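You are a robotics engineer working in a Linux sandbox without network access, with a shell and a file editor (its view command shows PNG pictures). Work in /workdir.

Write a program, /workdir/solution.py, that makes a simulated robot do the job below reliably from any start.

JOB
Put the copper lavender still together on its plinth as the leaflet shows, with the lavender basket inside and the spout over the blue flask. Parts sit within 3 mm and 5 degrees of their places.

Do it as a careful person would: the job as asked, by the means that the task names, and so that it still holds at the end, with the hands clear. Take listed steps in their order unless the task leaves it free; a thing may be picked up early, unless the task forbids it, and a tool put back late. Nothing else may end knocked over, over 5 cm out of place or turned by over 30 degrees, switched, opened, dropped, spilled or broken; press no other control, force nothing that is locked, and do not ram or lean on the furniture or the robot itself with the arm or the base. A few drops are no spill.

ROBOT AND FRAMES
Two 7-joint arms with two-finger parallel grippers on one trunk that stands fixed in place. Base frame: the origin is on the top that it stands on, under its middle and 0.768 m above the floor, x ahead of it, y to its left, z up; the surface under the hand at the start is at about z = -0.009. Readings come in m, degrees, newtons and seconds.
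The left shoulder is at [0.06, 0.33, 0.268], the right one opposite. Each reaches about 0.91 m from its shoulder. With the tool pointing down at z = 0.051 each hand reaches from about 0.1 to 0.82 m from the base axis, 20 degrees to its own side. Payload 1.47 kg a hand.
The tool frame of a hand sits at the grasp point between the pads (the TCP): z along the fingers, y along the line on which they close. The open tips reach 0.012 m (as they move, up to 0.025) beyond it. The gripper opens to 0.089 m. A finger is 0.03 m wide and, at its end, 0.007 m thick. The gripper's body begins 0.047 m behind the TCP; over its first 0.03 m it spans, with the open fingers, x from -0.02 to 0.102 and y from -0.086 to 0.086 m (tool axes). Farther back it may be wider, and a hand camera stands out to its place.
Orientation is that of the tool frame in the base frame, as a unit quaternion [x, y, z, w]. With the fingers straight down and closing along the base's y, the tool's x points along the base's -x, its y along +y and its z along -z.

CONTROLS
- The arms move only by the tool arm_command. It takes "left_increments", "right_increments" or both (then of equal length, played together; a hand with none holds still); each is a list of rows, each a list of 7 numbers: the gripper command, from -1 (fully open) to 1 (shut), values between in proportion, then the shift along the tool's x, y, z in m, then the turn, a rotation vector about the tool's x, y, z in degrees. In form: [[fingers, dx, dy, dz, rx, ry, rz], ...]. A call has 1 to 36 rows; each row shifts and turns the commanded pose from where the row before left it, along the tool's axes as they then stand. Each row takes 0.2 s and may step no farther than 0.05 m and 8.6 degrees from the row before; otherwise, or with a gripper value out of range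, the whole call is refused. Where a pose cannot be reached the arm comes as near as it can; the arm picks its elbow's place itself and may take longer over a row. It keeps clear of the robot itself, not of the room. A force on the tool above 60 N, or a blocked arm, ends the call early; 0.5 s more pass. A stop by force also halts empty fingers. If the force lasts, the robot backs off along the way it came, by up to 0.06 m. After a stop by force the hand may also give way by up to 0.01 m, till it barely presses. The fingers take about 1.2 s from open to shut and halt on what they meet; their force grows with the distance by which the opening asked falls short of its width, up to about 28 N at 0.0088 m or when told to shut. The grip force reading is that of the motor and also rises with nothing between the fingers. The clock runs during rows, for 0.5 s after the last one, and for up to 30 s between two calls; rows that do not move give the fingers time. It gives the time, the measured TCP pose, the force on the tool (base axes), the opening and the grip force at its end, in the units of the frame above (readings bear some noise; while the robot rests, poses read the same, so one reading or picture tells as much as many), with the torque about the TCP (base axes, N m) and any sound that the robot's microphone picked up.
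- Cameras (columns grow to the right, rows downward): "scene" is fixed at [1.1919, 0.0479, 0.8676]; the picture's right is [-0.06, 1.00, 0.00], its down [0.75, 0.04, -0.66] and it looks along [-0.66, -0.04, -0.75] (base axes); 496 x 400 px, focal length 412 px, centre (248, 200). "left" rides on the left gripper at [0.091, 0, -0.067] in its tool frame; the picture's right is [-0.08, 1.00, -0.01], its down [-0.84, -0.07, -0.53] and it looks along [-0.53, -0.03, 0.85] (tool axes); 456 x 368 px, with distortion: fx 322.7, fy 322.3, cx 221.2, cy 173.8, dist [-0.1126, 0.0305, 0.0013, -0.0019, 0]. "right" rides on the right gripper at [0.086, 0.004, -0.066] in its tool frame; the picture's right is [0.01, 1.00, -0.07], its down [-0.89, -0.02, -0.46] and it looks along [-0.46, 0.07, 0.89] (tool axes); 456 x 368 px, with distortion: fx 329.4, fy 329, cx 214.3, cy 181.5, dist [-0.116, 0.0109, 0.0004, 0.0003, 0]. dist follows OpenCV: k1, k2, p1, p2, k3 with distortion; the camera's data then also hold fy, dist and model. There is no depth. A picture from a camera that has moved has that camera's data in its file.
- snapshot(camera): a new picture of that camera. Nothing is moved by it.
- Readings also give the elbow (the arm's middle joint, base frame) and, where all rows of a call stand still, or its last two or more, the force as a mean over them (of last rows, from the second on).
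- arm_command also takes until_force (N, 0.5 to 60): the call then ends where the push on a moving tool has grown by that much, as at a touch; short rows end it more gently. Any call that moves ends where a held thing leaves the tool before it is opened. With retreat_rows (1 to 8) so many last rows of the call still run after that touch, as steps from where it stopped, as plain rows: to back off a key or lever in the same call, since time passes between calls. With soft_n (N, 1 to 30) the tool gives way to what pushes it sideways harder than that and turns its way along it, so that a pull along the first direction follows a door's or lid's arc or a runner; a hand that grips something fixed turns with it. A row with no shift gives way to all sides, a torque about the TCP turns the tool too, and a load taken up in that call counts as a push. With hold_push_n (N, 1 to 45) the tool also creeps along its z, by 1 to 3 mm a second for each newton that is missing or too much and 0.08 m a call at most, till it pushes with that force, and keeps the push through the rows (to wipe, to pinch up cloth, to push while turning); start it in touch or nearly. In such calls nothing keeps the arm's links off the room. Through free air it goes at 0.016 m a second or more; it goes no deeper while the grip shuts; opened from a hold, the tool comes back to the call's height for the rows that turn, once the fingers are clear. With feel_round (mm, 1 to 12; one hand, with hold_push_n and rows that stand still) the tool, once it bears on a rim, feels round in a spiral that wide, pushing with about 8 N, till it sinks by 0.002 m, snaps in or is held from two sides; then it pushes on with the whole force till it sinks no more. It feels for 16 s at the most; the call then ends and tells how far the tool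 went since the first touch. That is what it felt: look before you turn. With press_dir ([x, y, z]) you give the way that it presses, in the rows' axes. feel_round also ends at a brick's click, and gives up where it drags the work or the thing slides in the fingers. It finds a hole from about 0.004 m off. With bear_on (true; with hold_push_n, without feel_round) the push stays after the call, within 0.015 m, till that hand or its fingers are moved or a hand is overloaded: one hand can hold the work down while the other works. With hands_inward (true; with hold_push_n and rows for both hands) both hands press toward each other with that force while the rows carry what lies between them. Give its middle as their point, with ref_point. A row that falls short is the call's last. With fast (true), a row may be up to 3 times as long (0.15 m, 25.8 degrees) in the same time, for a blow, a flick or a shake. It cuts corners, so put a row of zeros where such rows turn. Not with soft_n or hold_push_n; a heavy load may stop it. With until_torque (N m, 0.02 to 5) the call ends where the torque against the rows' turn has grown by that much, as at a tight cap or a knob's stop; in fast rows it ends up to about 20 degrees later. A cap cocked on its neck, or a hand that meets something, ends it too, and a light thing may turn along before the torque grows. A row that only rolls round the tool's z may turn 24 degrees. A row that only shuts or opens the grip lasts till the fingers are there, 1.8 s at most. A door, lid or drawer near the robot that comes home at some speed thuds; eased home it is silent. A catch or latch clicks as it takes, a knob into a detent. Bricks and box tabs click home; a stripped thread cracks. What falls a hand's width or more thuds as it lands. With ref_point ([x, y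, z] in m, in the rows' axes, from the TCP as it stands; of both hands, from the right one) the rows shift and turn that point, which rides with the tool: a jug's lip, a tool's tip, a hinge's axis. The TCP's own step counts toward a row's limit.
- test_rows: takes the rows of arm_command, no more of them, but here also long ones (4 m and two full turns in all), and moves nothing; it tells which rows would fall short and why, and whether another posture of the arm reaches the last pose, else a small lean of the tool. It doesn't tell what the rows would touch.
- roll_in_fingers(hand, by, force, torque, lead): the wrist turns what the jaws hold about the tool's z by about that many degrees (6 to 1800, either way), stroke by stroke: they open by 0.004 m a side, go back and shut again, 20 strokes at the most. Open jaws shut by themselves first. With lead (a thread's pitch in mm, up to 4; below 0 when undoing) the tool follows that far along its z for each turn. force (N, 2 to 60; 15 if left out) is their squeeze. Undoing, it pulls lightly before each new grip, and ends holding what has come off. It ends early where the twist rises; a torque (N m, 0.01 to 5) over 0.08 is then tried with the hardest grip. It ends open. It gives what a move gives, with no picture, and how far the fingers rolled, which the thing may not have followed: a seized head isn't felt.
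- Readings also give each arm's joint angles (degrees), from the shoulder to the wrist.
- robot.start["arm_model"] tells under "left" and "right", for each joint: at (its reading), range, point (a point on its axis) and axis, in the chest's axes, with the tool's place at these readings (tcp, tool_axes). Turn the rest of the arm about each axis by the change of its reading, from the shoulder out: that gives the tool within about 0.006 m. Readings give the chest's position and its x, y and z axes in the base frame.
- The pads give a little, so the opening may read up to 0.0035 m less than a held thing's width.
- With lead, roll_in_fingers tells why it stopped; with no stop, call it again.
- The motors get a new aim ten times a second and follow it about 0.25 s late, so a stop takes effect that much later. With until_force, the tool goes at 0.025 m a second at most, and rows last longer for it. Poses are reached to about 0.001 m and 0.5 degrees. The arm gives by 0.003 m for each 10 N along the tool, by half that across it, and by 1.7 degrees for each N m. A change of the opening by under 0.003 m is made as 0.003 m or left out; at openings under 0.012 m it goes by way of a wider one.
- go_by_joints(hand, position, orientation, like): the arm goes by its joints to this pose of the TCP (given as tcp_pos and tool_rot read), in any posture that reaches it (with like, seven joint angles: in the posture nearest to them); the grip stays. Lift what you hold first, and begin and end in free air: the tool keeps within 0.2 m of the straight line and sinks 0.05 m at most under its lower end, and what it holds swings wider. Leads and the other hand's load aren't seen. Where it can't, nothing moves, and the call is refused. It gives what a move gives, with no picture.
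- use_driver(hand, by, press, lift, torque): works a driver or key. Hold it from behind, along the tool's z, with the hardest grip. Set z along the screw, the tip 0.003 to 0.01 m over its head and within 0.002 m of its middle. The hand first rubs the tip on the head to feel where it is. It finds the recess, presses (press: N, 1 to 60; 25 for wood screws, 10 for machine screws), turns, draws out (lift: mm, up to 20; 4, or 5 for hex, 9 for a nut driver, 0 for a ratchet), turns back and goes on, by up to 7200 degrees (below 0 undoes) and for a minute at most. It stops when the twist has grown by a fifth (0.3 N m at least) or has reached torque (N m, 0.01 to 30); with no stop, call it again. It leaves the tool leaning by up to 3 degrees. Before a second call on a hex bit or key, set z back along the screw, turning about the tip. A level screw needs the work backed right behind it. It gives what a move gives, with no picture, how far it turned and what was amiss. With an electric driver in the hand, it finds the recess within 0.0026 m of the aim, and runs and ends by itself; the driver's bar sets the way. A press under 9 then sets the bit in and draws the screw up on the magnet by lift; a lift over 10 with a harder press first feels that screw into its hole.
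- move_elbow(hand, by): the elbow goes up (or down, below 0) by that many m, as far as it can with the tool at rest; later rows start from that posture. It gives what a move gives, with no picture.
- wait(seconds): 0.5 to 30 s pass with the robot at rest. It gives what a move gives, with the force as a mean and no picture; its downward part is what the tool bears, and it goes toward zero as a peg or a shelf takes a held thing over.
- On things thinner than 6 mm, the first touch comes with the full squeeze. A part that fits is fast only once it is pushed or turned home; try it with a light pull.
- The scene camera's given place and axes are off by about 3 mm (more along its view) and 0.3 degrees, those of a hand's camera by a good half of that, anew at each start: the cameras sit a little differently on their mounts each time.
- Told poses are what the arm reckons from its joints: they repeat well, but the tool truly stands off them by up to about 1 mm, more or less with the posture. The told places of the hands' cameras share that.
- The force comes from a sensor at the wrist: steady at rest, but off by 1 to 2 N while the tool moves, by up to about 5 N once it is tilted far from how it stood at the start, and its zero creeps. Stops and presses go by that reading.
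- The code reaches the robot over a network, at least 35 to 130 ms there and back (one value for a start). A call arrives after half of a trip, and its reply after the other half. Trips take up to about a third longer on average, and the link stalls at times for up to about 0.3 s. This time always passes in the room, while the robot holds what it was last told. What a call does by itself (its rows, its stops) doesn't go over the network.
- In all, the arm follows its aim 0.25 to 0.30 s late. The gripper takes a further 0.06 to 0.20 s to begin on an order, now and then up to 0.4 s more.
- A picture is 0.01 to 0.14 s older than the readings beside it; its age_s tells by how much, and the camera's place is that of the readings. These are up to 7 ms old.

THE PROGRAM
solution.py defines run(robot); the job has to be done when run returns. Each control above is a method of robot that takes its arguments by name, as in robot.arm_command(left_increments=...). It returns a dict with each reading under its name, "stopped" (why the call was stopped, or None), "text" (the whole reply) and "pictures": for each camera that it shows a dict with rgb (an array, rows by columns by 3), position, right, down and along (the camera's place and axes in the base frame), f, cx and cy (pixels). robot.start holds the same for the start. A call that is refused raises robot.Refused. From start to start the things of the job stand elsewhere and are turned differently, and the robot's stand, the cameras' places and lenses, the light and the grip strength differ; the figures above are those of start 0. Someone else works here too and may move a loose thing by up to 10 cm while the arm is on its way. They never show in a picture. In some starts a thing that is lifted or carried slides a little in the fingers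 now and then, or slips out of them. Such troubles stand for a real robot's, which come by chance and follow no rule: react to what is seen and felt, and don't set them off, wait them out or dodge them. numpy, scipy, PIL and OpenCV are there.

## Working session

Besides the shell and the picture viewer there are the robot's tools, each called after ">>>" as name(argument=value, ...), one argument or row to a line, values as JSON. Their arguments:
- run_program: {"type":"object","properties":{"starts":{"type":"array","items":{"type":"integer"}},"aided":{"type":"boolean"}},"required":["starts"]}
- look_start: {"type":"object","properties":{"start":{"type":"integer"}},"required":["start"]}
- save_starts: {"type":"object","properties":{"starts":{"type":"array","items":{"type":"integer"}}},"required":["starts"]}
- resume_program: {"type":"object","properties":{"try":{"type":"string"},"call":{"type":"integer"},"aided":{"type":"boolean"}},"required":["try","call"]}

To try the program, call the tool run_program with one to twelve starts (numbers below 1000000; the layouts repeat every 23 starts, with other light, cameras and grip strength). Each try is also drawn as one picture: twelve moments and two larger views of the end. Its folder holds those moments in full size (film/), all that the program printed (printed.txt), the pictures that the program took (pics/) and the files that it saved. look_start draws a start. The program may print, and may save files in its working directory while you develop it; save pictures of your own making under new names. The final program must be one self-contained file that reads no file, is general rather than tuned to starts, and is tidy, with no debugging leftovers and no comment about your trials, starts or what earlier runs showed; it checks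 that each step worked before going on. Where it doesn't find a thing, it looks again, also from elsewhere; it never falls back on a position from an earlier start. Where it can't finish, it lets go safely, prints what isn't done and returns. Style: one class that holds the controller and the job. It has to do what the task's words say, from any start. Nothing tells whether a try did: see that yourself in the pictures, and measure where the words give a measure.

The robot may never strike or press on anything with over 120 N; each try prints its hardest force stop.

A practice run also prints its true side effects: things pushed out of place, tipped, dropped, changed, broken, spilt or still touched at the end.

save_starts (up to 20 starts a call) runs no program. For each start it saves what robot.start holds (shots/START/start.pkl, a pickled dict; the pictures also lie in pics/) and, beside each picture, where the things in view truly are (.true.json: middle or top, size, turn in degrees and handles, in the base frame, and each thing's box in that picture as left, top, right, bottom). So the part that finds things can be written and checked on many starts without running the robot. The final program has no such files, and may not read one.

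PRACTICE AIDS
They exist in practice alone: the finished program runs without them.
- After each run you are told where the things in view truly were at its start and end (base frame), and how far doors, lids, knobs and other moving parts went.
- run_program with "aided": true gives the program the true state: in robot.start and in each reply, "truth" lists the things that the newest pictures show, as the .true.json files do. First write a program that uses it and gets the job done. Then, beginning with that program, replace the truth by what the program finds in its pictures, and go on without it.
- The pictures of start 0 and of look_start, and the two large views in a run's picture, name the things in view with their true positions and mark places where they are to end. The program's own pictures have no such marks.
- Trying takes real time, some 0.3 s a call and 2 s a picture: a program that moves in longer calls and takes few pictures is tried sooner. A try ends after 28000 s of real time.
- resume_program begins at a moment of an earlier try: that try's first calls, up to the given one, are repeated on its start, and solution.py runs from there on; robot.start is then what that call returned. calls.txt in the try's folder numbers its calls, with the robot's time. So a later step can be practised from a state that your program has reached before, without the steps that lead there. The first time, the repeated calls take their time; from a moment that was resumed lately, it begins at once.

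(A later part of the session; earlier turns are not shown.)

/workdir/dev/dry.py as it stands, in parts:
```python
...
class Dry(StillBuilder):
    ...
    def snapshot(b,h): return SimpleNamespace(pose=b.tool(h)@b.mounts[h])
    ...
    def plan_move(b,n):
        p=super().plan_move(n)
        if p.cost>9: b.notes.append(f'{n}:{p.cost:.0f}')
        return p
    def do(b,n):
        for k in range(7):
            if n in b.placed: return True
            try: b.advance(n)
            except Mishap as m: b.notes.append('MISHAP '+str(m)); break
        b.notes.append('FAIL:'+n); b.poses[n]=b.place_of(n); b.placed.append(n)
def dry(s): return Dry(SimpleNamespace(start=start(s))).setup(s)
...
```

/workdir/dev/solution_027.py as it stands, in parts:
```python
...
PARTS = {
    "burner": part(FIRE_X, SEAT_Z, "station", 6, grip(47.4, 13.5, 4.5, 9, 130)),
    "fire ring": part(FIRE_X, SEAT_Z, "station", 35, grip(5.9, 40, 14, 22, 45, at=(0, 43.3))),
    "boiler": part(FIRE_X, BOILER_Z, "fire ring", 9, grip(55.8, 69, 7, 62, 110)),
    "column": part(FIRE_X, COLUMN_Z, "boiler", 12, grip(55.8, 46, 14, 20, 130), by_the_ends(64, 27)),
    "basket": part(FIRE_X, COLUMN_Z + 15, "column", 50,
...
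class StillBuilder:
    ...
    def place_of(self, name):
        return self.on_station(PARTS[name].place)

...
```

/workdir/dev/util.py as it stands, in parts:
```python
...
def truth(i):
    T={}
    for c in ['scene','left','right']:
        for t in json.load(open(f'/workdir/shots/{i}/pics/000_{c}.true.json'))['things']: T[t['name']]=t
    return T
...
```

```bash
cd /workdir && cat > dev/endcheck.py <<'EOF'
"""rows: start | plinth x y yaw | pipe start x y | ring boiler column dome flask (x y each) | pot coil pipe (x y yaw each)"""
import sys,numpy as np
for l in sys.stdin:
    v=[float(x) for x in l.replace('|',' ').split()]
    if not v: continue
    s=int(v[0]); c=np.array(v[1:3]); yaw=v[3]; rest=np.array(v[4:6]); P=np.array(v[6:16]).reshape(5,2); Q=np.array(v[16:]).reshape(3,3)
    pts=np.vstack([P,Q[:,:2],rest])-c; nom=np.array([[-91.2,0]]*4+[[120,0],[64.8,0],[43.2,0],[-24,0],[28.8,-153.1]])
    best=None
    for y in np.linspace(yaw-.5,yaw+.5,11):
        a=np.radians(y); L=pts@np.array([[np.cos(a),-np.sin(a)],[np.sin(a),np.cos(a)]]); k=(L*nom).sum()/(nom*nom).sum()
        e=np.linalg.norm(L-k*nom,axis=1)
        if best is None or (e**2).sum()<best[0]: best=((e**2).sum(),e,k)
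    print(s,'scale %.3f'%best[2],'mm',best[1][:8].round(1),'yaw',Q[:,2]-yaw)
EOF
python3 dev/endcheck.py <<'EOF'
1023 448 -141 86 598 -123 443 -229 444 -229 443 -229 443 -229 455 -25 451 -79 88 451 -99 86 447 -165 87
1024 492 -31 92 644 4 497 -122 498 -121 497 -121 497 -122 488 89 490 34 93 492 12 92 494 -56 92
1025 431 26 44 558 -66 365 -38 365 -37 365 -37 365 -37 517 109 478 71 44 462 55 43 413 9 44
1026 503 -159 93 651 -124 508 -249 507 -248 508 -248 508 -248 498 -42 501 -96 93 501 -118 91 504 -183 93
1027 445 11 50 584 -68 385 -59 385 -59 385 -59 386 -60 526 105 488 62 50 473 46 51 430 -7 50
1029 523 -139 95 668 -98 532 -226 531 -226 532 -227 532 -226 513 -24 516 -77 97 518 -98 93 525 -163 96
1031 427 61 48 557 -19 367 -5 366 -4 367 -4 366 -4 506 148 469 107 47 455 93 50 410 44 47
1032 500 -85 86 659 -68 494 -179 494 -178 494 -178 494 -178 509 37 505 -19 86 504 -41 86 498 -110 86
1033 359 150 51 493 79 304 82 304 82 305 81 305 80 432 240 397 199 53 385 182 53 344 131 52
1034 467 -171 84 627 -159 457 -265 456 -265 457 -265 457 -264 481 -48 474 -105 84 472 -126 85 464 -196 84
1035 472 46 47 606 -40 408 -22 408 -22 408 -22 409 -21 556 135 517 94 46 502 78 48 455 28 47
EOF
cat dev/hooks.py; cat dev/resume_tail.py; cat dev/lab.py; sed -n 80,120p dev/dry.py
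```

```text
1023 scale 0.968 mm [0.4 1.4 0.4 0.4 0.1 1.  0.5 0.9] yaw [2. 0. 1.]
1024 scale 0.998 mm [1.  2.2 1.4 1.  1.3 0.9 1.9 1.4] yaw [1. 0. 0.]
1025 scale 1.002 mm [0.8 0.2 0.2 0.2 1.  0.1 1.  0.7] yaw [ 0. -1.  0.]
1026 scale 0.977 mm [1.3 0.2 0.8 0.8 0.5 1.  1.2 0.6] yaw [ 0. -2.  0.]
1027 scale 1.021 mm [1.  1.  1.  1.4 1.7 0.6 1.5 1.1] yaw [0. 1. 0.]
1029 scale 0.964 mm [0.7 0.6 0.8 0.7 1.1 1.  1.1 1. ] yaw [ 2. -2.  1.]
1031 scale 0.977 mm [0.4 1.1 0.7 1.1 0.6 1.  1.  1.2] yaw [-1.  2. -1.]
1032 scale 1.024 mm [1.1 0.7 0.7 0.7 0.6 0.3 0.8 0.5] yaw [0. 0. 0.]
1033 scale 0.966 mm [0.9 0.9 1.  1.5 0.9 1.1 0.6 1. ] yaw [2. 2. 1.]
1034 scale 1.032 mm [0.5 0.8 0.5 0.7 0.4 0.6 0.7 0.5] yaw [0. 1. 0.]
1035 scale 1.020 mm [0.3 0.3 0.3 1.1 0.1 0.4 0.2 0.3] yaw [-1.  1.  0.]


# ---- development hooks
import pickle as _pk, time as _tm, traceback as _tb
np.set_printoptions(precision=1,suppress=True,linewidth=170)
_NAMES={'spirit burner':'burner','iron fire ring':'fire ring','copper boiler':'boiler','copper column':'column','lavender basket':'basket','onion dome':'dome','blue essence flask':'flask','cooling pot':'cooling pot','cooling coil':'coil','swan neck pipe':'pipe','still plinth':'station','leaflet':'leaflet'}
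def _log(*a):
    with open('log.txt','a') as f: print(*a,file=f)
_T={}; _TAG=['']
def _tpose(n):
    t=_T[n]; P=frame(t['centre'])@turn('z',t['yaw'])
    if n=='leaflet': return P@frame([0,-t['size'][1]/2,-t['size'][2]/2])@turn('x',-LEAFLET_LEAN)
    return P@frame([-(t['size'][0]-t['size'][1])/2 if n=='cooling pot' else 0,0,-t['size'][2]/2])
def _upd(r):
    for t in r.get('truth') or []:
        if t['name'] in _NAMES: _T[_NAMES[t['name']]]=t
def _err(self,n,P):
    if n not in _T: return ''
    t=_T[n]; c=moved(P@self.size_of(n),[22.27 if n=='cooling pot' else 0,0,HEIGHT[n]/2])
    return f"err {(c-t['centre'])*1000} tilt {tilt_of(P):.1f}/{t['tilt']}"+(f" dyaw {(yaw_of(P)-t['yaw']+180)%360-180:.1f}" if n=='station' or n in KEYED else '')
def _snapshot(self,camera):
    r=self.robot.snapshot(camera=camera); _upd(r); p=r['pictures'][camera]
    rec=dict(tag=_TAG[-1],camera=camera,pic=dict(p,rgb=cv2.imencode('.png',p['rgb'],[cv2.IMWRITE_PNG_COMPRESSION,1])[1]),truth=dict(_T),reading={k:v for k,v in self.reading.items() if k not in('pictures','truth','text')},
      poses=dict(self.poses),scale=self.scale.copy(),fix={k:v.copy() for k,v in self.mount_fix.items()},held=self.held and dict(vars(self.held)),placed=list(self.placed),
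      more={k:_pk.loads(_pk.dumps(getattr(self,k))) for k in('casts','last_seen','seated','seatings','shunned','shaken')})
    with open('views.pkl','ab') as f: _pk.dump(rec,f)
    self._n=getattr(self,'_n',-1)+1
    return self.make_view(camera,p)
StillBuilder.snapshot=_snapshot
def _wrap(name,after=None):
    if not hasattr(StillBuilder,name): return
    f=getattr(StillBuilder,name)
    def g(self,*a,**k):
        _TAG.append(name+':'+(a[0] if a and isinstance(a[0],str) else self.held.name if self.held else '')); t0=_tm.process_time()
        try: r=f(self,*a,**k)
        finally: tag=_TAG.pop()
        s=after and after(self,r,*a)
        if s is not None: _log(f"[{self.reading['time']:.0f}s v{getattr(self,'_n',0)} cpu{_tm.process_time()-t0:.1f}] {tag} {s}")
        return r
    setattr(StillBuilder,name,g)
def _off(self,n):
    if n not in self.poses: return ' LOST'
    d=inverse(self.place_of(n))@self.poses[n]
    return _err(self,n,self.poses[n])+(f" off {d[:3,3]*1000} tilt {tilt_of(d):.1f} yaw {yaw_of(d):.1f} misfit {self.misfit(n):.2f}" if np.linalg.norm(d[:3,3])<0.03 else f" at {np.int32(self.poses[n][:3,3]*1000)} tilt {tilt_of(self.poses[n]):.1f}")
_Q=[]
_wrap('match',lambda s,r,*a:_Q.append(r.quality))
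def _q():
    s=f" q {max(_Q,default=0):.2f}/{len(_Q)}"; _Q.clear(); return s
_wrap('inspect',lambda s,r,n,*a:_off(s,n)+_q())
_wrap('seek',lambda s,r,n,*a:_off(s,n)+_q())
_wrap('check_still',lambda s,r:f"{s.placed} {np.round(np.array(_Q)*100)}"+_q())
_wrap('see_held',lambda s,r,*a:_err(s,s.held.name,s.tool(s.held.hand)@s.held.grip)+f" grip {s.held.grip[:3,3]*1000} {Rotation.from_matrix(FINGERS_DOWN[:3,:3]@s.held.grip[:3,:3]).as_euler('zyx',degrees=True)} w {s.opening(s.held.hand)*1000:.1f}"+f" q {np.round(np.array(_Q)*100)}"+_q()[:0])
_wrap('survey',lambda s,r:_err(s,'station',s.poses['station'])+f" scale {s.scale*100} missing {[n for n in SEARCH_ORDER if n not in s.poses]}"+_q()[:0])
_wrap('choose_grasp',lambda s,r,n,g,*a:f"goals {len(g)} cost {r.cost:.1f}"+(f" {r.hand} lean {180-tilt_of(r.grasp.tool):.0f} w {r.grasp.width*1000:.1f} grip {inverse(r.grasp.tool)[:3,3]*1000}" if r.cost<1e9 else ''))
_wrap('lower',lambda s,r,*a:f"{r*1000:.1f}" if r>0.0015 else None)
def _elb(s,h):
    a=s.arms[h]; return np.linalg.norm(forward(a,solve(a,[s.tool(h)])[0])[1][0,3]-s.reading[h+'_elbow'])
_wrap('right_arm',lambda s,r,h,g:f"still {_elb(s,h):.2f} {s.joints(h)}" if _elb(s,h)>0.08 else None)
_wrap('swing_over',lambda s,r,h,t:f"{s.tool(h)[:3,3]*1000}" if s.poses else None)
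_wrap('send',lambda s,r,h,*a:f"{s.reading['stopped']} "+' '.join(l[-90:] for l in s.reading['text'].split('\n') if 'out of reach' in l)+f" {s.joints(h)}" if r and not(_TAG[-1].startswith('lower') and s.reading['stopped']) else None)
_wrap('route',lambda s,r,h,t:None if len(r) else f"NONE {s.tool(h)[:3,3]*1000} {t[:3,3]*1000}")
_wrap('notice_moves',lambda s,r,v:f"{v.camera} lost {list(set(PARTS)-set(s.poses))} shaken {s.shaken}" if r or (s.shaken and 'check_still:' not in _TAG) else None)
for _n in('put','pick','sweep','side_views','recover'): _wrap(_n)
_wrap('work',lambda s,r:f"placed {len(s.placed)}")
_mi=Mishap.__init__
def _mishap(self,*a): _mi(self,*a); _log('   MISHAP',_TAG,*a)
Mishap.__init__=_mishap
class _Robot:
    def __init__(s,r): s._r=r; s._n=0
    def __getattr__(s,k):
        f=getattr(s._r,k)
        if k in('start','Refused'): return f
        def g(**a):
            s._n+=1
            try: r=f(**a)
            except s._r.Refused as e:
                open('replies.txt','a').write(f"{s._n} {k} REFUSED {e}\n"); _log('   REFUSED',s._n,k,_TAG[2:],str(e)[:150]); raise
            if k!='snapshot':
                n=[len(v) for q,v in a.items() if q.endswith('increments')]
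                open('replies.txt','a').write(f"{s._n} {k} {n} {_TAG[2:]} {[q for q in a]} stopped={r['stopped']} {r['text']!r}\n")
            return r
        return g
_init=StillBuilder.__init__
StillBuilder.__init__=lambda s,r:_init(s,_Robot(r))
"""python3 dev/resume_tail.py NPLACED x y STOPAT: appends a run() that surveys afresh in mid-job"""
import sys,pickle
n,x,y,stop=sys.argv[1:5]
model=pickle.load(open('/workdir/shots/0/start.pkl','rb'))['arm_model']
open('/workdir/solution.py','a').write(f'''

class _Done(Exception): pass
def run(robot):
    robot.start.setdefault('arm_model',{model!r})
    robot.start['pictures']={{c:robot.snapshot(camera=c)['pictures'][c] for c in ('left','right','scene')}}
    b=StillBuilder(robot); survey,advance=b.survey,b.advance
    def again():
        survey()
        for n in list(PARTS)[:{n}]: b.poses[n]=b.place_of(n); b.placed.append(n); b.seated.add(n)
        n=list(PARTS)[{n}]; b.lose(n); b.last_seen[n]=np.array([{x},{y},.1])
    def step(n):
        if len(b.placed)>={stop}: raise _Done
        advance(n)
    b.survey,b.advance=again,step
    with suppress(_Done): b.work()
''')
"""offline lab: loads the program's source and logged views"""
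from util import *
import glob,time
np.set_printoptions(precision=2,suppress=True,linewidth=170)
exec(''.join(open(f).read() for f in sorted(glob.glob('/workdir/src/*.py'))))
NAMES={'spirit burner':'burner','iron fire ring':'fire ring','copper boiler':'boiler','copper column':'column','lavender basket':'basket','onion dome':'dome','blue essence flask':'flask','cooling pot':'cooling pot','cooling coil':'coil','swan neck pipe':'pipe','still plinth':'station','leaflet':'leaflet'}
def tpose(t):
    n=NAMES[t['name']]; P=frame(t['centre'])@turn('z',t['yaw'])
    if n=='leaflet': return P@frame([0,-t['size'][1]/2,-t['size'][2]/2])@turn('x',-LEAFLET_LEAN)
    return P@frame([-(t['size'][0]-t['size'][1])/2 if n=='cooling pot' else 0,0,-t['size'][2]/2])
def builder(st=0):
    return StillBuilder(SimpleNamespace(start=start(st)))
def records(run):
    out=[]
    with open(glob.glob(f'/workdir/runs/{run}*views.pkl' if run[-1]=='/' else f'/workdir/runs/{run}*/views.pkl')[0],'rb') as f:
        while True:
            try: out.append(pickle.load(f))
            except EOFError: return out
def view_of(b,r):
    p=dict(r['pic'],rgb=cv2.imdecode(r['pic']['rgb'],1)); b.reading=r['reading']
    v=b.make_view(r['camera'],p); v.rgb=p['rgb']; v.rec=r; return v
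def tscale(T):
    return np.array(scales({t['name']:t for t in T.values()}))
def overlay(b,view,names,poses,size=380,crop=True,dots=True):
    P=[];W=[]
    for n in names:
        pts,tg=b.seen_outline(view,n,poses)[:2]
        if len(pts)<3: continue
        pl,px,nr=b.drawn(view,n,poses[n],pts,tg); P.append(px); W.append(nearest_edges(view,px,nr,0.8)[1])
    if not P: P=[np.array([[0,0],view.size])]; W=[np.zeros(2)]
    P=np.vstack(P); W=np.concatenate(W)
    lo,hi=(P.min(0)-8,P.max(0)+8) if crop is True else (np.zeros(2),view.size*1.) if crop is False else crop
    c=(lo+hi)/2; k=size/(hi-lo).max(); s=-1 if view.camera!='scene' else 1
    M=np.array([[s*k,0,size/2-s*k*c[0]],[0,s*k,size/2-s*k*c[1]]])
    im=cv2.warpAffine((255*(view.rgb[:,:,::-1]/255.)**0.75).astype(np.uint8),M,(size,size),flags=cv2.INTER_CUBIC)
    for p,w in zip(P@M[:,:2].T+M[:,2],W if dots else []): cv2.circle(im,tuple(np.int32(p*16)),14,(0,255,0) if w>0.4 else (255,0,255),-1,cv2.LINE_AA,4)
    return im
def around(view,pt,r):
    c=project(view,pt); h=r*view.focal[0]/np.linalg.norm(pt-view.pose[:3,3]); return (c-h,c+h)
def save(ims,cols,name='a',labels=None): cv2.imwrite(f'/workdir/v/{name}.png',mont(ims,cols,1,labels))
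def err(b,n,P,T):
    if n not in T: return np.zeros(5)
    t=T[n]
    if n=='leaflet': c=b.middle(n,P)
    else: c=moved(P@b.size_of(n),[22.27 if n=='cooling pot' else 0,0,t['size'][2]/2/MM/b.scale[1]])
    return np.r_[(c-t['centre'])*1000,tilt_of(P)-t['tilt'],(yaw_of(P)-t['yaw']+180)%360-180 if n not in PARTS or n in KEYED else 0]
def calibrated():
    for s,st in zip((1,3,6,7,9,10),pickle.load(open('/workdir/dev/calib.pkl','rb'))):
        R=records('009_start%d/'%s); b=builder(s); b.scale=st[1]; b.start=s
        for h in HANDS: b.mount_fix[h]=frame(st[2][h][:3])@turn_about(np.zeros(3),st[2][h][3:])
        V=[view_of(b,r) for r in R[2:]]; T={**R[-1]['truth'],**R[2]['truth']}
        b.poses={n:tpose(t) for n,t in T.items()}; b.learn_colours([v for v in V if v.rec['tag'] in('scene','mid')])
        yield b,V,T
def at(run,k,R=None):
    """builder in the logged state of view k, with colours learnt from the sweep"""
    R=R or records(run+'/'); b=builder(0); r=R[k]
    b.poses,b.scale,b.mount_fix,b.placed=dict(r['poses']),r['scale'],r['fix'],r['placed']
    b.held=r['held'] and SimpleNamespace(**r['held'])
    for x in R[:2]: b.mounts[x['camera']]=view_of(b,x).told; b.mounts[x['camera']]=inverse(b.tool(x['camera']))@b.mounts[x['camera']]
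    b.learn_colours([view_of(b,x) for x in R[2:10]]); b.reading=r['reading']; vars(b).update(r.get('more',{}))
    return b,R
            continue
        if mode=='moved':
            b=dry(s%23); names=sys.argv[4].split(',') if len(sys.argv)>4 else list(PARTS)[:-1]; n=names[s%len(names)]
            if n not in b.poses: continue
            for o in list(PARTS)[:list(PARTS).index(n)]: b.poses[o]=b.place_of(o); b.placed.append(o)
            things=np.vstack([b.points_of(o,p) for o,p in b.poses.items() if o!=n]); tree=cKDTree(things[things[:,2]>b.poses['station'][2,3]+.003][:,:2])
            opts=[]
            for _ in range(300):
                a=rng.uniform(0,6.283); c=b.poses[n][:3,3]+rng.uniform(.05,.1)*np.array([np.cos(a),np.sin(a),0])
                if beyond(BOARD,b.in_station([c]))[0]>0: continue
                P=frame(b.ground(b.in_station([c]))[0])@frame(axes=b.poses[n][:3,:3]); q=b.points_of(n,P); g=min(tree.query(q[:,:2])[0].min(),ball_gap(q,b.trunk).min())
                if g>.007 and b.possible(n,P): opts.append((-np.sum(np.linalg.norm(things-c-[0,0,.1],axis=1)<.09),len(opts),P))
                if len(opts)==6: break
            if not opts: continue
            b.poses[n]=P=min(opts)[2]; b.do(n)
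            if b.notes: print(s,n,np.int32(b.in_station([P[:3,3]])[0]),*b.notes,f'{time.time()-t0:.0f}s',flush=True)
            continue
        b=dry(s%23); miss=[n for n in SEARCH_ORDER if n not in b.poses]
        if mode=='shuffle':
            ns=[n for n in PARTS if n in b.poses and n!='pipe']; P0=dict(b.poses)
            for _ in range(200):
                for n,m in zip(ns,rng.permutation(ns)): b.poses[n]=frame(P0[m][:3,3])@turn('z',rng.uniform(0,360))
                pts={n:b.points_of(n,b.poses[n]) for n in b.poses}; pts['station']=pts['station'][pts['station'][:,2]>b.poses['station'][2,3]+.003]
                if all(cKDTree(np.vstack([q[::2] for o,q in pts.items() if o!=n])).query(pts[n][::2],distance_upper_bound=.02)[0].min()>.015 and ball_gap(pts[n],b.trunk).min()>0.005 for n in ns): break
            else: b.poses=P0; miss.append('unshuffled')
        for n in PARTS:
            if n in b.poses: b.do(n)
            else: b.poses[n]=b.place_of(n); b.placed.append(n)
        print(s,miss,b.rows,*b.notes,f'{time.time()-t0:.0f}s',flush=True)
```

>>> save_starts(
  starts=[1028],
)

```text
shots/1028: start.pkl, pics/000_scene.true.json, pics/000_right.true.json, pics/000_left.true.json
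```

```bash
cd /workdir/dev; cat > t25.py <<'EOF'
from dry import *
for s in map(int,sys.argv[1:]):
    b=dry(s); print(s,truth(s)['cooling pot'])
    for o in list(PARTS)[:7]: b.poses[o]=b.place_of(o); b.placed.append(o)
    print(b.poses['cooling pot'])
    p=b.plan_move('cooling pot'); print(p.cost,p.hand,p.sink,'\n',b.poses['cooling pot']@p.grasp.tool,p.grasp.width)
    b.do('cooling pot'); print(b.notes)
EOF
OMP_NUM_THREADS=1 python3 t25.py 1028 16 39
cat > /workdir/solution.py <<'EOF'
import pickle
def run(robot):
    s=dict(robot.start); print(s['text'][:1500])
    s['pictures']={}
    for c in('scene','left'):
        r=robot.snapshot(camera=c); s['pictures'][c]=r['pictures'][c]
        print([t for t in r['truth'] if t['name']=='cooling pot'])
    pickle.dump(s,open('s.pkl','wb'))
EOF
```

```text
1028 {'name': 'cooling pot', 'centre': [0.006, -0.148, 0.042], 'size': [0.121, 0.075, 0.072], 'yaw': -126.0, 'tilt': 0, 'foot_top_z': [0.005, 0.078]}
[[-0.59  0.81  0.    0.02]
 [-0.81 -0.59  0.   -0.13]
 [ 0.    0.    1.    0.01]
 [ 0.    0.    0.    1.  ]]
14.10117602914083 left 0 
 [[ 0.64 -0.1  -0.76  0.02]
 [-0.07 -0.99  0.08 -0.13]
 [-0.77  0.   -0.64  0.06]
 [ 0.    0.    0.    1.  ]] 0.07479430379746836
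['cooling pot:14', 'NOROUTE:right[118 -90 158]>[-124 -134  331]', 'cooling pot:14', 'back:cooling pot', 'aside:cooling pot/0']
16 {'name': 'cooling pot', 'centre': [0.006, -0.148, 0.042], 'size': [0.121, 0.075, 0.072], 'yaw': -126.0, 'tilt': 0, 'foot_top_z': [0.005, 0.078]}
[[-0.59  0.81  0.    0.02]
 [-0.81 -0.59  0.   -0.13]
 [ 0.    0.    1.    0.01]
 [ 0.    0.    0.    1.  ]]
14.164398644275774 left 0 
 [[ 0.64 -0.1  -0.76  0.02]
 [-0.07 -0.99  0.08 -0.13]
 [-0.77  0.   -0.64  0.06]
 [ 0.    0.    0.    1.  ]] 0.07479430379746836
['cooling pot:14', 'cooling pot:14', 'back:cooling pot', 'aside:cooling pot/0']
39 {'name': 'cooling pot', 'centre': [0.006, -0.148, 0.042], 'size': [0.121, 0.075, 0.072], 'yaw': -126.0, 'tilt': 0, 'foot_top_z': [0.005, 0.078]}
[[-0.59  0.81  0.    0.02]
 [-0.81 -0.59  0.   -0.13]
 [ 0.    0.    1.    0.01]
 [ 0.    0.    0.    1.  ]]
13.941557707252034 left 0 
 [[ 0.64 -0.1  -0.76  0.02]
 [-0.07 -0.99  0.08 -0.13]
 [-0.77  0.   -0.64  0.06]
 [ 0.    0.    0.    1.  ]] 0.07479430379746836
['cooling pot:14', 'cooling pot:14', 'back:cooling pot', 'aside:cooling pot/0']
```

>>> resume_program(
  try="027_start1028",
  call=294,
  aided=true,
)

```text
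start 1028: the program ran to its end; ended at 559 s after 2 calls; force stops 0; side effects: still bucket is still touched; picture: runs/029_start1028/film.png
truly, at the start (base frame, m): spirit burner middle [0.583, 0.269, 0.023], turned 10.0 degrees; iron fire ring middle [0.154, 0.002, 0.032], turned 59.0 degrees; copper boiler middle [0.566, 0.451, 0.044], turned -179.0 degrees; copper column middle [0.191, -0.279, 0.038], turned 48.0 degrees; lavender basket middle [0.767, 0.321, 0.038], turned -68.0 degrees; onion dome middle [0.341, -0.135, 0.044], turned -113.0 degrees; blue essence flask middle [0.479, -0.065, 0.03], turned -4.0 degrees; cooling pot middle [0.006, -0.148, 0.042], turned -126.0 degrees; cooling coil middle [0.692, 0.255, 0.063], turned -37.0 degrees; swan neck pipe middle [0.516, 0.047, 0.06], turned 48.0 degrees; leaflet middle [0.371, 0.539, 0.127], turned 46.0 degrees; still plinth middle [0.379, 0.131, 0.05], turned 48.0 degrees; still parts board middle [0.415, 0.098, 0.033], turned 48.0 degrees
truly, at the end (base frame, m): iron fire ring middle [0.316, 0.06, 0.049], turned 11.0 degrees; copper boiler middle [0.317, 0.06, 0.105], turned 128.0 degrees; copper column middle [0.317, 0.06, 0.164], turned 3.0 degrees; onion dome middle [0.317, 0.06, 0.224], turned -92.0 degrees; blue essence flask middle [0.462, 0.223, 0.047], turned 147.0 degrees; cooling pot middle [0.609, 0.341, 0.082], turned 15.0 degrees; cooling coil middle [0.692, 0.255, 0.063], turned -37.0 degrees; swan neck pipe middle [0.516, 0.047, 0.06], turned 48.0 degrees; leaflet middle [0.371, 0.539, 0.127], turned 46.0 degrees; still plinth middle [0.379, 0.131, 0.05], turned 48.0 degrees; still parts board middle [0.415, 0.098, 0.033], turned 48.0 degrees
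time: 558.6
left_tcp_pos: [0.5843, 0.338, 0.1373]
left_tool_rot: [0.89, -0.259, 0.356, 0.116]
left_contact_force: [-2.2, -0.1, -2.1]
left_moment: [-0.04, -0.23, 0.1]
left_gripper_width: 0.0752
left_gripper_force: 24.7
left_joint angles: [-9.3, 6.9, 3.9, 133.8, 84.1, 26.1, -112.7]
left_elbow: [0.147, 0.3411, 0.5529]
right_tcp_pos: [0.3223, -0.5136, 0.42]
right_tool_rot: [0.953, -0.301, 0.0, 0.0]
right_contact_force: [-0.6, -0.7, -0.2]
right_moment: [0.11, -0.1, 0.0]
right_gripper_width: 0.0887
right_gripper_force: 0.1
right_joint angles: [-35.4, -27.3, 0.2, 111.1, 0.1, 96.2, -0.1]
right_elbow: [-0.0121, -0.2789, 0.552]
left joints allow a turn about the tool's z of: [60.0, -280.0]
chest position: [-0.0, 0.0, 0.268]
chest axes: [[1.0, 0.0, 0.0], [0.0, 1.0, 0.0], [0.0, 0.0, 1.0]]
[{'name': 'cooling pot', 'centre': [0.609, 0.341, 0.082], 'size': [0.121, 0.075, 0.072], 'yaw': 15.0, 'tilt': 7, 'foot_top_z': [0.039, 0.126]}]
[{'name': 'cooling pot', 'centre': [0.609, 0.341, 0.082], 'size': [0.121, 0.075, 0.072], 'yaw': 15.0, 'tilt': 7, 'foot_top_z': [0.039, 0.126]}]
```

>>> resume_program(
  try="027_start1028",
  call=296,
  aided=true,
)

```text
start 1028: the program ran to its end; ended at 561 s after 2 calls; force stops 0; side effects: still bucket is still touched; picture: runs/030_start1028/film.png
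truly, at the start (base frame, m): spirit burner middle [0.583, 0.269, 0.023], turned 10.0 degrees; iron fire ring middle [0.154, 0.002, 0.032], turned 59.0 degrees; copper boiler middle [0.566, 0.451, 0.044], turned -179.0 degrees; copper column middle [0.191, -0.279, 0.038], turned 48.0 degrees; lavender basket middle [0.767, 0.321, 0.038], turned -68.0 degrees; onion dome middle [0.341, -0.135, 0.044], turned -113.0 degrees; blue essence flask middle [0.479, -0.065, 0.03], turned -4.0 degrees; cooling pot middle [0.006, -0.148, 0.042], turned -126.0 degrees; cooling coil middle [0.692, 0.255, 0.063], turned -37.0 degrees; swan neck pipe middle [0.516, 0.047, 0.06], turned 48.0 degrees; leaflet middle [0.371, 0.539, 0.127], turned 46.0 degrees; still plinth middle [0.379, 0.131, 0.05], turned 48.0 degrees; still parts board middle [0.415, 0.098, 0.033], turned 48.0 degrees
truly, at the end (base frame, m): iron fire ring middle [0.316, 0.06, 0.049], turned 11.0 degrees; copper boiler middle [0.317, 0.06, 0.105], turned 128.0 degrees; copper column middle [0.317, 0.06, 0.164], turned 3.0 degrees; onion dome middle [0.317, 0.06, 0.224], turned -92.0 degrees; blue essence flask middle [0.462, 0.223, 0.047], turned 147.0 degrees; cooling pot middle [0.669, 0.435, 0.042], turned 44.0 degrees; cooling coil middle [0.692, 0.255, 0.063], turned -37.0 degrees; swan neck pipe middle [0.516, 0.047, 0.06], turned 48.0 degrees; leaflet middle [0.371, 0.539, 0.127], turned 46.0 degrees; still plinth middle [0.379, 0.131, 0.05], turned 48.0 degrees; still parts board middle [0.415, 0.098, 0.033], turned 48.0 degrees
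time: 560.9
left_tcp_pos: [0.644, 0.4199, 0.0914]
left_tool_rot: [0.901, -0.017, 0.433, 0.008]
left_contact_force: [-3.7, 0.3, 15.5]
left_moment: [-0.25, -0.33, -0.26]
left_gripper_width: 0.0755
left_gripper_force: 26.4
left_joint angles: [-2.8, 22.9, -5.4, 118.9, 144.5, 15.7, -150.1]
left_elbow: [0.222, 0.3431, 0.5179]
right_tcp_pos: [0.3221, -0.5137, 0.4201]
right_tool_rot: [0.953, -0.301, 0.0, 0.0]
right_contact_force: [-0.7, -0.6, -0.3]
right_moment: [0.08, -0.11, 0.0]
right_gripper_width: 0.0887
right_gripper_force: 0.1
right_joint angles: [-35.4, -27.4, 0.2, 111.1, 0.1, 96.2, -0.1]
right_elbow: [-0.0121, -0.2789, 0.552]
left joints allow a turn about the tool's z of: [110.0, -360.0]
chest position: [-0.0001, 0.0, 0.268]
chest axes: [[1.0, 0.0, 0.0004], [0.0, 1.0, 0.0002], [-0.0004, -0.0002, 1.0]]
[{'name': 'cooling pot', 'centre': [0.669, 0.435, 0.042], 'size': [0.121, 0.075, 0.072], 'yaw': 44.0, 'tilt': 0, 'foot_top_z': [0.006, 0.078]}]
[{'name': 'cooling pot', 'centre': [0.669, 0.435, 0.042], 'size': [0.121, 0.075, 0.072], 'yaw': 44.0, 'tilt': 0, 'foot_top_z': [0.006, 0.078]}]
```

```bash
cd /workdir && cat src/30_arm.py && cat src/00_head.py
```

```text
# ---------------------------------------------------------------- arms

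FULL_OPENING = 0.089
RELEASE = 0.010
HOVER = 0.015
APPROACH = 0.07
ARMS_APART = 0.022
NEIGHBOURHOOD = 0.2
ABOVE_ALL = 0.37
TWISTED = 40
FLIPPED = 100
MEETING = (0.45, 0, 0.38)
SWINGS = np.arange(0, 181, 5)
FINGERS_DOWN = frame(axes=np.diag([-1.0, 1.0, -1.0]))
JOINT_LOW = np.array([-150, -85, -120, 34, -150, -75, -163])
JOINT_HIGH = np.array([150, 100, 120, 166, 150, 150, 163])
MAST = [(0, 0, 0.05, 0.07)] + [(-0.16 * up, 0, 0.1 + up, 0.025) for up in np.arange(0, 0.8, 0.03)]


def hand_attitude(heading, lean):
    """Fingers down and the camera facing the heading; lean tips the fingers that way."""
    return turn("z", heading) @ turn("y", -lean) @ FINGERS_DOWN


def waiting_pose(arm, free_swing):
    """Where a hand waits: high up and out to its side, swung no further left than is free."""
    swing = min(35 * np.sign(arm.shoulder[1]), free_swing)
    return frame([*arm.shoulder[:2], 0.42]) @ turn("z", swing) @ frame((0.32, 0, 0)) @ hand_attitude(180, 0)


def other_hand(hand):
    return HANDS[hand == "left"]


def arm_from(model, chest, hand):
    points = moved(chest, model["point"])
    return SimpleNamespace(
        at=np.array(model["at"]), points=points, shoulder=points[0],
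        axes=unit(np.array(model["axis"])) @ chest[:3, :3].T,
        tool=chest @ frame(model["tcp"], Rotation.from_matrix(model["tool_axes"]).as_matrix().T),
        mirror=np.array([-1, 1, -1, 1, -1, 1, -1]) if hand == "left" else np.ones(7))


def forward(arm, joints):
    """Tool poses, joint points and joint axes for rows of joint angles."""
    angles = np.radians(np.atleast_2d(joints) - arm.at)
    turned, shift = np.tile(np.eye(3), (len(angles), 1, 1)), np.zeros((len(angles), 3))
    points, axes = [], []
    for point, axis, angle in zip(arm.points, arm.axes, angles.T[..., None, None]):
        points.append(turned @ point + shift)
        axes.append(turned @ axis)
        cross = np.cross(np.eye(3), axis)
        turned = turned @ (np.eye(3) + np.sin(angle) * cross + (1 - np.cos(angle)) * (cross @ cross))
        shift = points[-1] - turned @ point
    motion = np.tile(np.eye(4), (len(angles), 1, 1))
    motion[:, :3, :3], motion[:, :3, 3] = turned, shift
    return motion @ arm.tool, np.stack(points, 1), np.stack(axes, 1)


def solve(arm, tools, seed=None):
    """Joint angles with the elbow up for tool poses, and which poses are reached."""
    tools = np.asarray(tools)
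    joints = np.tile([0.0, 10, 0, 110, 0, 60, 0], (len(tools), 1))
    if seed is None:
        wrist = tools[:, :3, 3] - 0.247 * tools[:, :3, 2] - arm.shoulder
        joints[:, 0] = np.degrees(np.arctan2(wrist[:, 1], wrist[:, 0]))
        heading = np.degrees(np.arctan2(-tools[:, 0, 1], tools[:, 1, 1]))
        joints[:, 6] = (joints[:, 0] - heading) % 360 - 180
        joints *= arm.mirror
    else:
        joints[:] = seed
    busy = np.arange(len(tools))
    for _ in range(18):
        reached, points, axes = forward(arm, joints[busy])
        twist = tools[busy, :3, :3] @ reached[:, :3, :3].transpose(0, 2, 1)
        miss = np.hstack([tools[busy, :3, 3] - reached[:, :3, 3],
                          0.3 * Rotation.from_matrix(twist).as_rotvec()])
        rates = np.concatenate([np.cross(axes, reached[:, None, :3, 3] - points), 0.3 * axes], 2)
        square = rates.transpose(0, 2, 1) @ rates + 2e-4 * np.eye(6)
        step = np.degrees(rates @ np.linalg.solve(square, miss[..., None]))[..., 0]
        step *= 20 / np.abs(step).max(1, keepdims=True).clip(20)
        unsolved = np.linalg.norm(miss, axis=1) > 1e-4
        busy = busy[unsolved]
        joints[busy] = np.clip(joints[busy] + step[unsolved], JOINT_LOW, JOINT_HIGH)
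        if not len(busy):
            break
    return joints, ~np.isin(np.arange(len(tools)), busy)


def unflipped(joints):
    """The same posture, told with the upper arm not twisted half round."""
    if abs(joints[2]) < FLIPPED:
        return joints
    return np.r_[joints[0] % 360 - 180, -joints[1], joints[2] % 360 - 180, joints[3:]]


def strain(joints):
    """A cost for postures that are twisted, folded up or stretched out."""
    _, lift, swivel, elbow, roll, _, spin = np.moveaxis(joints, -1, 0)
    return ((spin / 150) ** 4 + (roll / 90) ** 2 + (swivel / 70) ** 2
            + (np.maximum(55 - elbow, 0) / 15) ** 2 + (np.maximum(elbow - 152, 0) / 10) ** 2
            + (np.maximum(-50 - lift, 0) / 25) ** 2)


def arm_balls(arm, joints):
    """Balls (x, y, z, radius) round the links: 6 for shoulder and upper arm, then forearm and wrist."""
    tools, points, axes = forward(arm, joints)
    shoulder, elbow, wrist = points[:, 0], points[:, 3], points[:, 4]
    forearm = axes[:, 4] * np.sum((elbow - wrist) * axes[:, 4], 1, keepdims=True)
    outward = -arm.mirror[0] * axes
    balls = [(shoulder - 0.07 * outward[:, 1] + share * (elbow - shoulder), 0.065) for share in (0, 0.25)]
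    balls += [(shoulder + share * (elbow - shoulder), 0.075) for share in (0.25, 0.5, 0.75, 1)]
    balls += [(wrist + share * forearm, 0.058) for share in np.linspace(1, 0.125, 8)]
    balls += [(centre + 0.06 * outward[:, 3], 0.052) for centre in np.linspace(elbow, wrist + 0.68 * forearm, 3)]
    balls += [(wrist + share * forearm + 0.05 * outward[:, 5], 0.046) for share in (0, 0.13, 0.26)]
    balls += [(wrist, 0.075)]
    balls += [(tools[:, :3, 3] - back * tools[:, :3, 2], 0.06) for back in (0.26, 0.22, 0.18)]
    return np.stack([np.c_[centre, np.full(len(centre), radius)] for centre, radius in balls], 1)


def housing_gaps(arm, tree):
    """The room left to the housing on a shoulder's right while the arm turns left to each of SWINGS."""
    angles = np.radians(SWINGS)
    centres = arm.shoulder + 0.07 * np.c_[np.sin(angles), -np.cos(angles), 0 * angles]
    return np.minimum.accumulate(tree.query(centres)[0] - 0.057)


def ball_gap(points, balls):
    """The distance from each point to the nearest of the balls."""
    squared = (np.sum(points ** 2, -1)[..., None] - 2 * points @ balls[:, :3].T
               + np.sum(balls[:, :3] ** 2, 1))
    return (np.sqrt(np.abs(squared)) - balls[:, 3]).min(-1)


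def backed(tool, distance):
    return tool @ frame((0, 0, -distance))


def lifted(pose, height):
    return frame(UP * height) @ pose


class Mishap(Exception):
    """A step did not work out; the text tells what was seen or felt."""


class NotFound(Mishap):
    """A part was looked for everywhere in vain."""


"""Builds the copper lavender still on its plinth with a two-armed robot.

Every part has a small geometric model. Its pose is found by laying the model's
outline on the edges in the camera pictures; grasps and paths are planned against
those poses, and each part is seated by touch and then checked by eye.
"""
from collections import Counter
from contextlib import suppress
from functools import cache, partial
from itertools import product
from types import SimpleNamespace

import cv2
import numpy as np
from scipy.interpolate import CubicSpline
from scipy.ndimage import gaussian_filter
from scipy.spatial import cKDTree
from scipy.spatial.transform import Rotation

HANDS = ("left", "right")
UP = np.array([0.0, 0.0, 1.0])
MM = 0.001


# ---------------------------------------------------------------- poses

def unit(v):
    return v / np.maximum(np.linalg.norm(v, axis=-1, keepdims=True), 1e-12)


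def frame(place=(0, 0, 0), axes=None):
    """A pose as a 4 x 4 matrix."""
    pose = np.eye(4)
    pose[:3, 3] = place
    if axes is not None:
        pose[:3, :3] = axes
    return pose


def turn(axis, degrees):
    return frame(axes=Rotation.from_euler(axis, degrees, degrees=True).as_matrix())


def turn_about(pivot, rotvec):
    axes = Rotation.from_rotvec(rotvec).as_matrix()
    return frame(pivot - axes @ pivot, axes)


def inverse(pose):
    return np.linalg.inv(pose)


def moved(pose, points):
    return np.asarray(points) @ pose[:3, :3].T + pose[:3, 3]


def tilt_of(pose):
    return np.degrees(np.arccos(np.clip(pose[2, 2], -1, 1)))


def yaw_of(pose):
    return np.degrees(np.arctan2(pose[1, 0], pose[0, 0]))


def angle_between(a, b):
    cosine = (np.sum(a[:3, :3] * b[:3, :3]) - 1) / 2
    return np.degrees(np.arccos(np.clip(cosine, -1, 1)))


def grid(*axes):
    return np.stack(np.meshgrid(*axes, indexing="ij"), -1).reshape(-1, len(axes))


def along_line(a, b, step):
    """Points spread evenly between a and b, about a step apart."""
    count = max(1, round(np.linalg.norm(b - a) / step))
    return a + (np.arange(count)[:, None] + 0.5) / count * (b - a)


def along_path(path, step):
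    """Points spread evenly along a polyline, and its direction at each."""
    sides = np.diff(path, axis=0)
    lengths = np.r_[0, np.cumsum(np.linalg.norm(sides, axis=1))]
    gone = along_line(lengths[:1], lengths[-1:], step)
    side = np.searchsorted(lengths, gone[:, 0]) - 1
    return path[side] + (gone - lengths[side, None]) * unit(sides[side]), unit(sides[side])


def doubt_of(level, rise, tilt, yaw):
    """A pose's covariance from its spread in mm (level, rise) and degrees (tilt, yaw)."""
    return np.diag(np.r_[np.array([level, level, rise]) * MM, np.radians([tilt, tilt, yaw])] ** 2)
```

>>> resume_program(
  try="027_start1028",
  call=292,
  aided=true,
)

```text
start 1028: the program ran to its end; ended at 538 s after 2 calls; force stops 0; side effects: still bucket is still touched; picture: runs/031_start1028/film.png
truly, at the start (base frame, m): spirit burner middle [0.583, 0.269, 0.023], turned 10.0 degrees; iron fire ring middle [0.154, 0.002, 0.032], turned 59.0 degrees; copper boiler middle [0.566, 0.451, 0.044], turned -179.0 degrees; copper column middle [0.191, -0.279, 0.038], turned 48.0 degrees; lavender basket middle [0.767, 0.321, 0.038], turned -68.0 degrees; onion dome middle [0.341, -0.135, 0.044], turned -113.0 degrees; blue essence flask middle [0.479, -0.065, 0.03], turned -4.0 degrees; cooling pot middle [0.006, -0.148, 0.042], turned -126.0 degrees; cooling coil middle [0.692, 0.255, 0.063], turned -37.0 degrees; swan neck pipe middle [0.516, 0.047, 0.06], turned 48.0 degrees; leaflet middle [0.371, 0.539, 0.127], turned 46.0 degrees; still plinth middle [0.379, 0.131, 0.05], turned 48.0 degrees; still parts board middle [0.415, 0.098, 0.033], turned 48.0 degrees
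truly, at the end (base frame, m): iron fire ring middle [0.316, 0.06, 0.049], turned 11.0 degrees; copper boiler middle [0.317, 0.06, 0.105], turned 128.0 degrees; copper column middle [0.317, 0.06, 0.164], turned 3.0 degrees; onion dome middle [0.317, 0.06, 0.224], turned -92.0 degrees; blue essence flask middle [0.462, 0.223, 0.047], turned 147.0 degrees; cooling pot middle [0.049, -0.147, 0.065], turned -140.0 degrees; cooling coil middle [0.692, 0.255, 0.063], turned -37.0 degrees; swan neck pipe middle [0.516, 0.047, 0.06], turned 48.0 degrees; still plinth middle [0.379, 0.131, 0.05], turned 48.0 degrees; still parts board middle [0.415, 0.098, 0.033], turned 48.0 degrees
time: 537.8
left_tcp_pos: [0.0739, -0.1344, 0.1158]
left_tool_rot: [0.045, 0.905, 0.02, -0.422]
left_contact_force: [2.2, -1.9, -2.1]
left_mean force: [2.15, -1.94, -2.13]
left_moment: [0.17, 0.2, -0.17]
left_gripper_width: 0.076
left_gripper_force: 26.5
left_joint angles: [40.2, 28.0, 32.0, 112.9, 32.6, 69.6, -132.7]
left_elbow: [0.177, 0.195, 0.506]
right_tcp_pos: [0.3223, -0.5135, 0.4201]
right_tool_rot: [0.953, -0.301, 0.0, 0.0]
right_contact_force: [-0.9, -0.3, -0.3]
right_mean force: [-0.9, -0.33, -0.39]
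right_moment: [0.04, -0.14, 0.01]
right_gripper_width: 0.0887
right_gripper_force: 0.1
right_joint angles: [-35.4, -27.3, 0.3, 111.1, 0.1, 96.3, -0.1]
right_elbow: [-0.0118, -0.279, 0.5519]
left joints allow a turn about the tool's z of: [110.0, -320.0]
chest position: [-0.0, 0.0, 0.268]
chest axes: [[1.0, 0.0, 0.0], [0.0, 1.0, 0.0], [0.0, 0.0, 1.0]]
[{'name': 'cooling pot', 'centre': [0.049, -0.147, 0.065], 'size': [0.121, 0.075, 0.072], 'yaw': -140.0, 'tilt': 0, 'foot_top_z': [0.029, 0.101]}]
[{'name': 'cooling pot', 'centre': [0.049, -0.147, 0.065], 'size': [0.121, 0.075, 0.072], 'yaw': -140.0, 'tilt': 0, 'foot_top_z': [0.029, 0.101]}]
```

```bash
cd /workdir && sed -n '/^def grip/,$p' src/10_shapes.py | head -190; grep -n "SLIDES\|_PLAY\|NUDGES" src/*.py | head
```

```text
def grip(width, height, depth, floor, lean, cost=0.0, spare=16, at=(0, 0), yaws=range(0, 360, 15),
         askew=np.eye(4)):
    """A family of grasps, in the part's nominal mm.

    The pads close on that width at that height, depth back from their tips, which stay above
    floor. The hand may lean by so many degrees about its closing line and comes in with spare
    more than the width. It may be turned by any of the yaws about the part's axis, or about
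    an axis that is askew to it.
    """
    return SimpleNamespace(width=width, height=height, depth=depth, floor=floor, lean=lean,
                           cost=cost, spare=spare, at=at, yaws=yaws, askew=askew)


def by_the_ends(length, rim=0):
    """Grasps from foot to top, for a part that lies with its side against something.

    A wide top is taken at its rim, which has that radius.
    """
    return grip(length, length / 2, min(5, 17 - rim), -np.inf, 180, cost=4, yaws=(0, 180), askew=turn("x", 90))


def by_the_tube(x, z, slope):
    """Grasps with the very tips from all round a stretch of the pipe, for when it has fallen."""
    return grip(10.2, z, 3.6, -np.inf, 120, cost=6, at=(x, 0), askew=turn("y", slope))


def to_stand_up(tilt, grasp):
    """Whether a grasp of a part that lies at that tilt is across it and slants in from its top."""
    return abs(grasp.tool[2, 1]) < 0.1 and 180 - tilt_of(grasp.tool) < tilt - 28


def to_pass_on(grasp):
    """Whether a grasp of the pipe is on its long leg, from the side and with the camera below."""
    return grasp.tool[0, 3] > 0.055 and abs(grasp.tool[1, 2]) > 0.75 and grasp.tool[2, 0] < 0


def to_take_over(grasp):
    """Whether a grasp of the pipe is from above, leaning away from its long leg."""
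    return grasp.tool[0, 2] > 0.3 and abs(grasp.tool[1, 2]) < 0.01 and grasp.tool[0, 3] < 0


def part(x, z, on, sink, *grips):
    """Where a part belongs, what it rests on, how far it goes down into that and how to take it."""
    return SimpleNamespace(place=(x, 0, z), on=on, sink=sink, grips=grips)


SEAT_Z = DECK_Z + 1.2
BOILER_Z = SEAT_Z + 43.2
COLUMN_Z = BOILER_Z + 65.4
POT_Z = STAND_Z + 0.8
COIL_Z = POT_Z + 3.8

# In the leaflet's order.
PARTS = {
    "burner": part(FIRE_X, SEAT_Z, "station", 6, grip(47.4, 13.5, 4.5, 9, 130)),
    "fire ring": part(FIRE_X, SEAT_Z, "station", 35, grip(5.9, 40, 14, 22, 45, at=(0, 43.3))),
    "boiler": part(FIRE_X, BOILER_Z, "fire ring", 9, grip(55.8, 69, 7, 62, 110)),
    "column": part(FIRE_X, COLUMN_Z, "boiler", 12, grip(55.8, 46, 14, 20, 130), by_the_ends(64, 27)),
    "basket": part(FIRE_X, COLUMN_Z + 15, "column", 50,
                   grip(13.3, 60, 5.5, 54.5, 30), grip(45, 18, 8, 4, 130, cost=3), by_the_ends(65.4)),
    "dome": part(FIRE_X, COLUMN_Z + 53, "column", 26,
                 grip(21.5, 69, 7, 61.5, 30), grip(72, 29, 9, 14, 130, cost=3), by_the_ends(76.7)),
    "flask": part(FLASK_X, SEAT_Z, "station", 6,
                  grip(37.5, 20, 8, 9, 130), grip(23.6, 43, 5, 37.5, 60, cost=3), by_the_ends(47.4)),
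    "cooling pot": part(STAND_X, POT_Z, "station", 6,
                        grip(72.5, 54, 14, 28, 130, yaws=range(60, 301, 15)), by_the_ends(71.6, 36)),
    "coil": part(STAND_X, COIL_Z, "cooling pot", 69,
                 grip(21.6, 108, 9, 80, 45), grip(62, 30, 10, 4, 130, cost=3)),
    "pipe": part(FIRE_X + PIPE_HALF, COIL_Z + 100.6, "coil", 18,
                 grip(10.2, 86, 10, 60, 30, spare=24, yaws=(0, 180)),
                 by_the_tube(PIPE_HALF, 45, 0), by_the_tube(-25, 91.2, 101.4), by_the_tube(25, 81.1, 101.4)),
}
KEYED = ("cooling pot", "coil", "pipe")

# Once the second part is seen in its place, it answers for the first, which it hides or rests on.
COVERED_BY = {"burner": "boiler", "fire ring": "boiler", "boiler": "column", "column": "dome",
              "basket": "dome", "coil": "pipe"}
ALLOWED_SHIFT, ALLOWED_ANGLE = 3 * MM, 5.0

# The plainest things come first, so that they are not mistaken for the others.
SEARCH_ORDER = ("leaflet", "flask", "basket", "burner", "fire ring", "boiler", "cooling pot", "dome",
                "coil", "column", "pipe")

# Where the hands look for the parts, in the station's nominal mm and to either side of its middle.
OVER_THE_BOARD = ((380, 30), (330, -150), (120, -110))
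ROUND_THE_BOARD = ((130, 210), (400, 200), (500, -50), (250, -250))

# How a part may have shifted in the fingers: mm downward, and degrees about their closing line.
SLIDES = [(0, 0), (6, 0), (13, 0), (0, -12), (0, 12), (-8, 0), (0, -28), (0, 28)]

# A held part's play: mm along the tool's axes, then degrees about them.
USUAL_PLAY = (1, 0.4, 1.5, 0.5, 1.5, 0.05)
FLAT_PLAY = (1, 0.01, 1.5, 0.01, 1.5, 0.01)
ROLLING_PLAY = (1, 0.1, 1.5, 3, 1.5, 0.6)

# Where a part that will not go down into its seat is tried next, in mm from the aim.
NUDGES = [(0, 0), (0, 0), (2, 0), (-2, 0), (0, 2), (0, -2), (3, 3), (-3, -3), (3, -3), (-3, 3)]


src/10_shapes.py:400:SLIDES = [(0, 0), (6, 0), (13, 0), (0, -12), (0, 12), (-8, 0), (0, -28), (0, 28)]
src/10_shapes.py:403:USUAL_PLAY = (1, 0.4, 1.5, 0.5, 1.5, 0.05)
src/10_shapes.py:404:FLAT_PLAY = (1, 0.01, 1.5, 0.01, 1.5, 0.01)
src/10_shapes.py:405:ROLLING_PLAY = (1, 0.1, 1.5, 3, 1.5, 0.6)
src/10_shapes.py:408:NUDGES = [(0, 0), (0, 0), (2, 0), (-2, 0), (0, 2), (0, -2), (3, 3), (-3, -3), (3, -3), (-3, 3)]
src/45_job.py:89:        play = ROLLING_PLAY if len(side_views) > 1 else FLAT_PLAY if edge_on else USUAL_PLAY
src/45_job.py:102:        for slide, pitch in SLIDES:
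src/45_job.py:131:        for attempt, nudge in enumerate(NUDGES):
```

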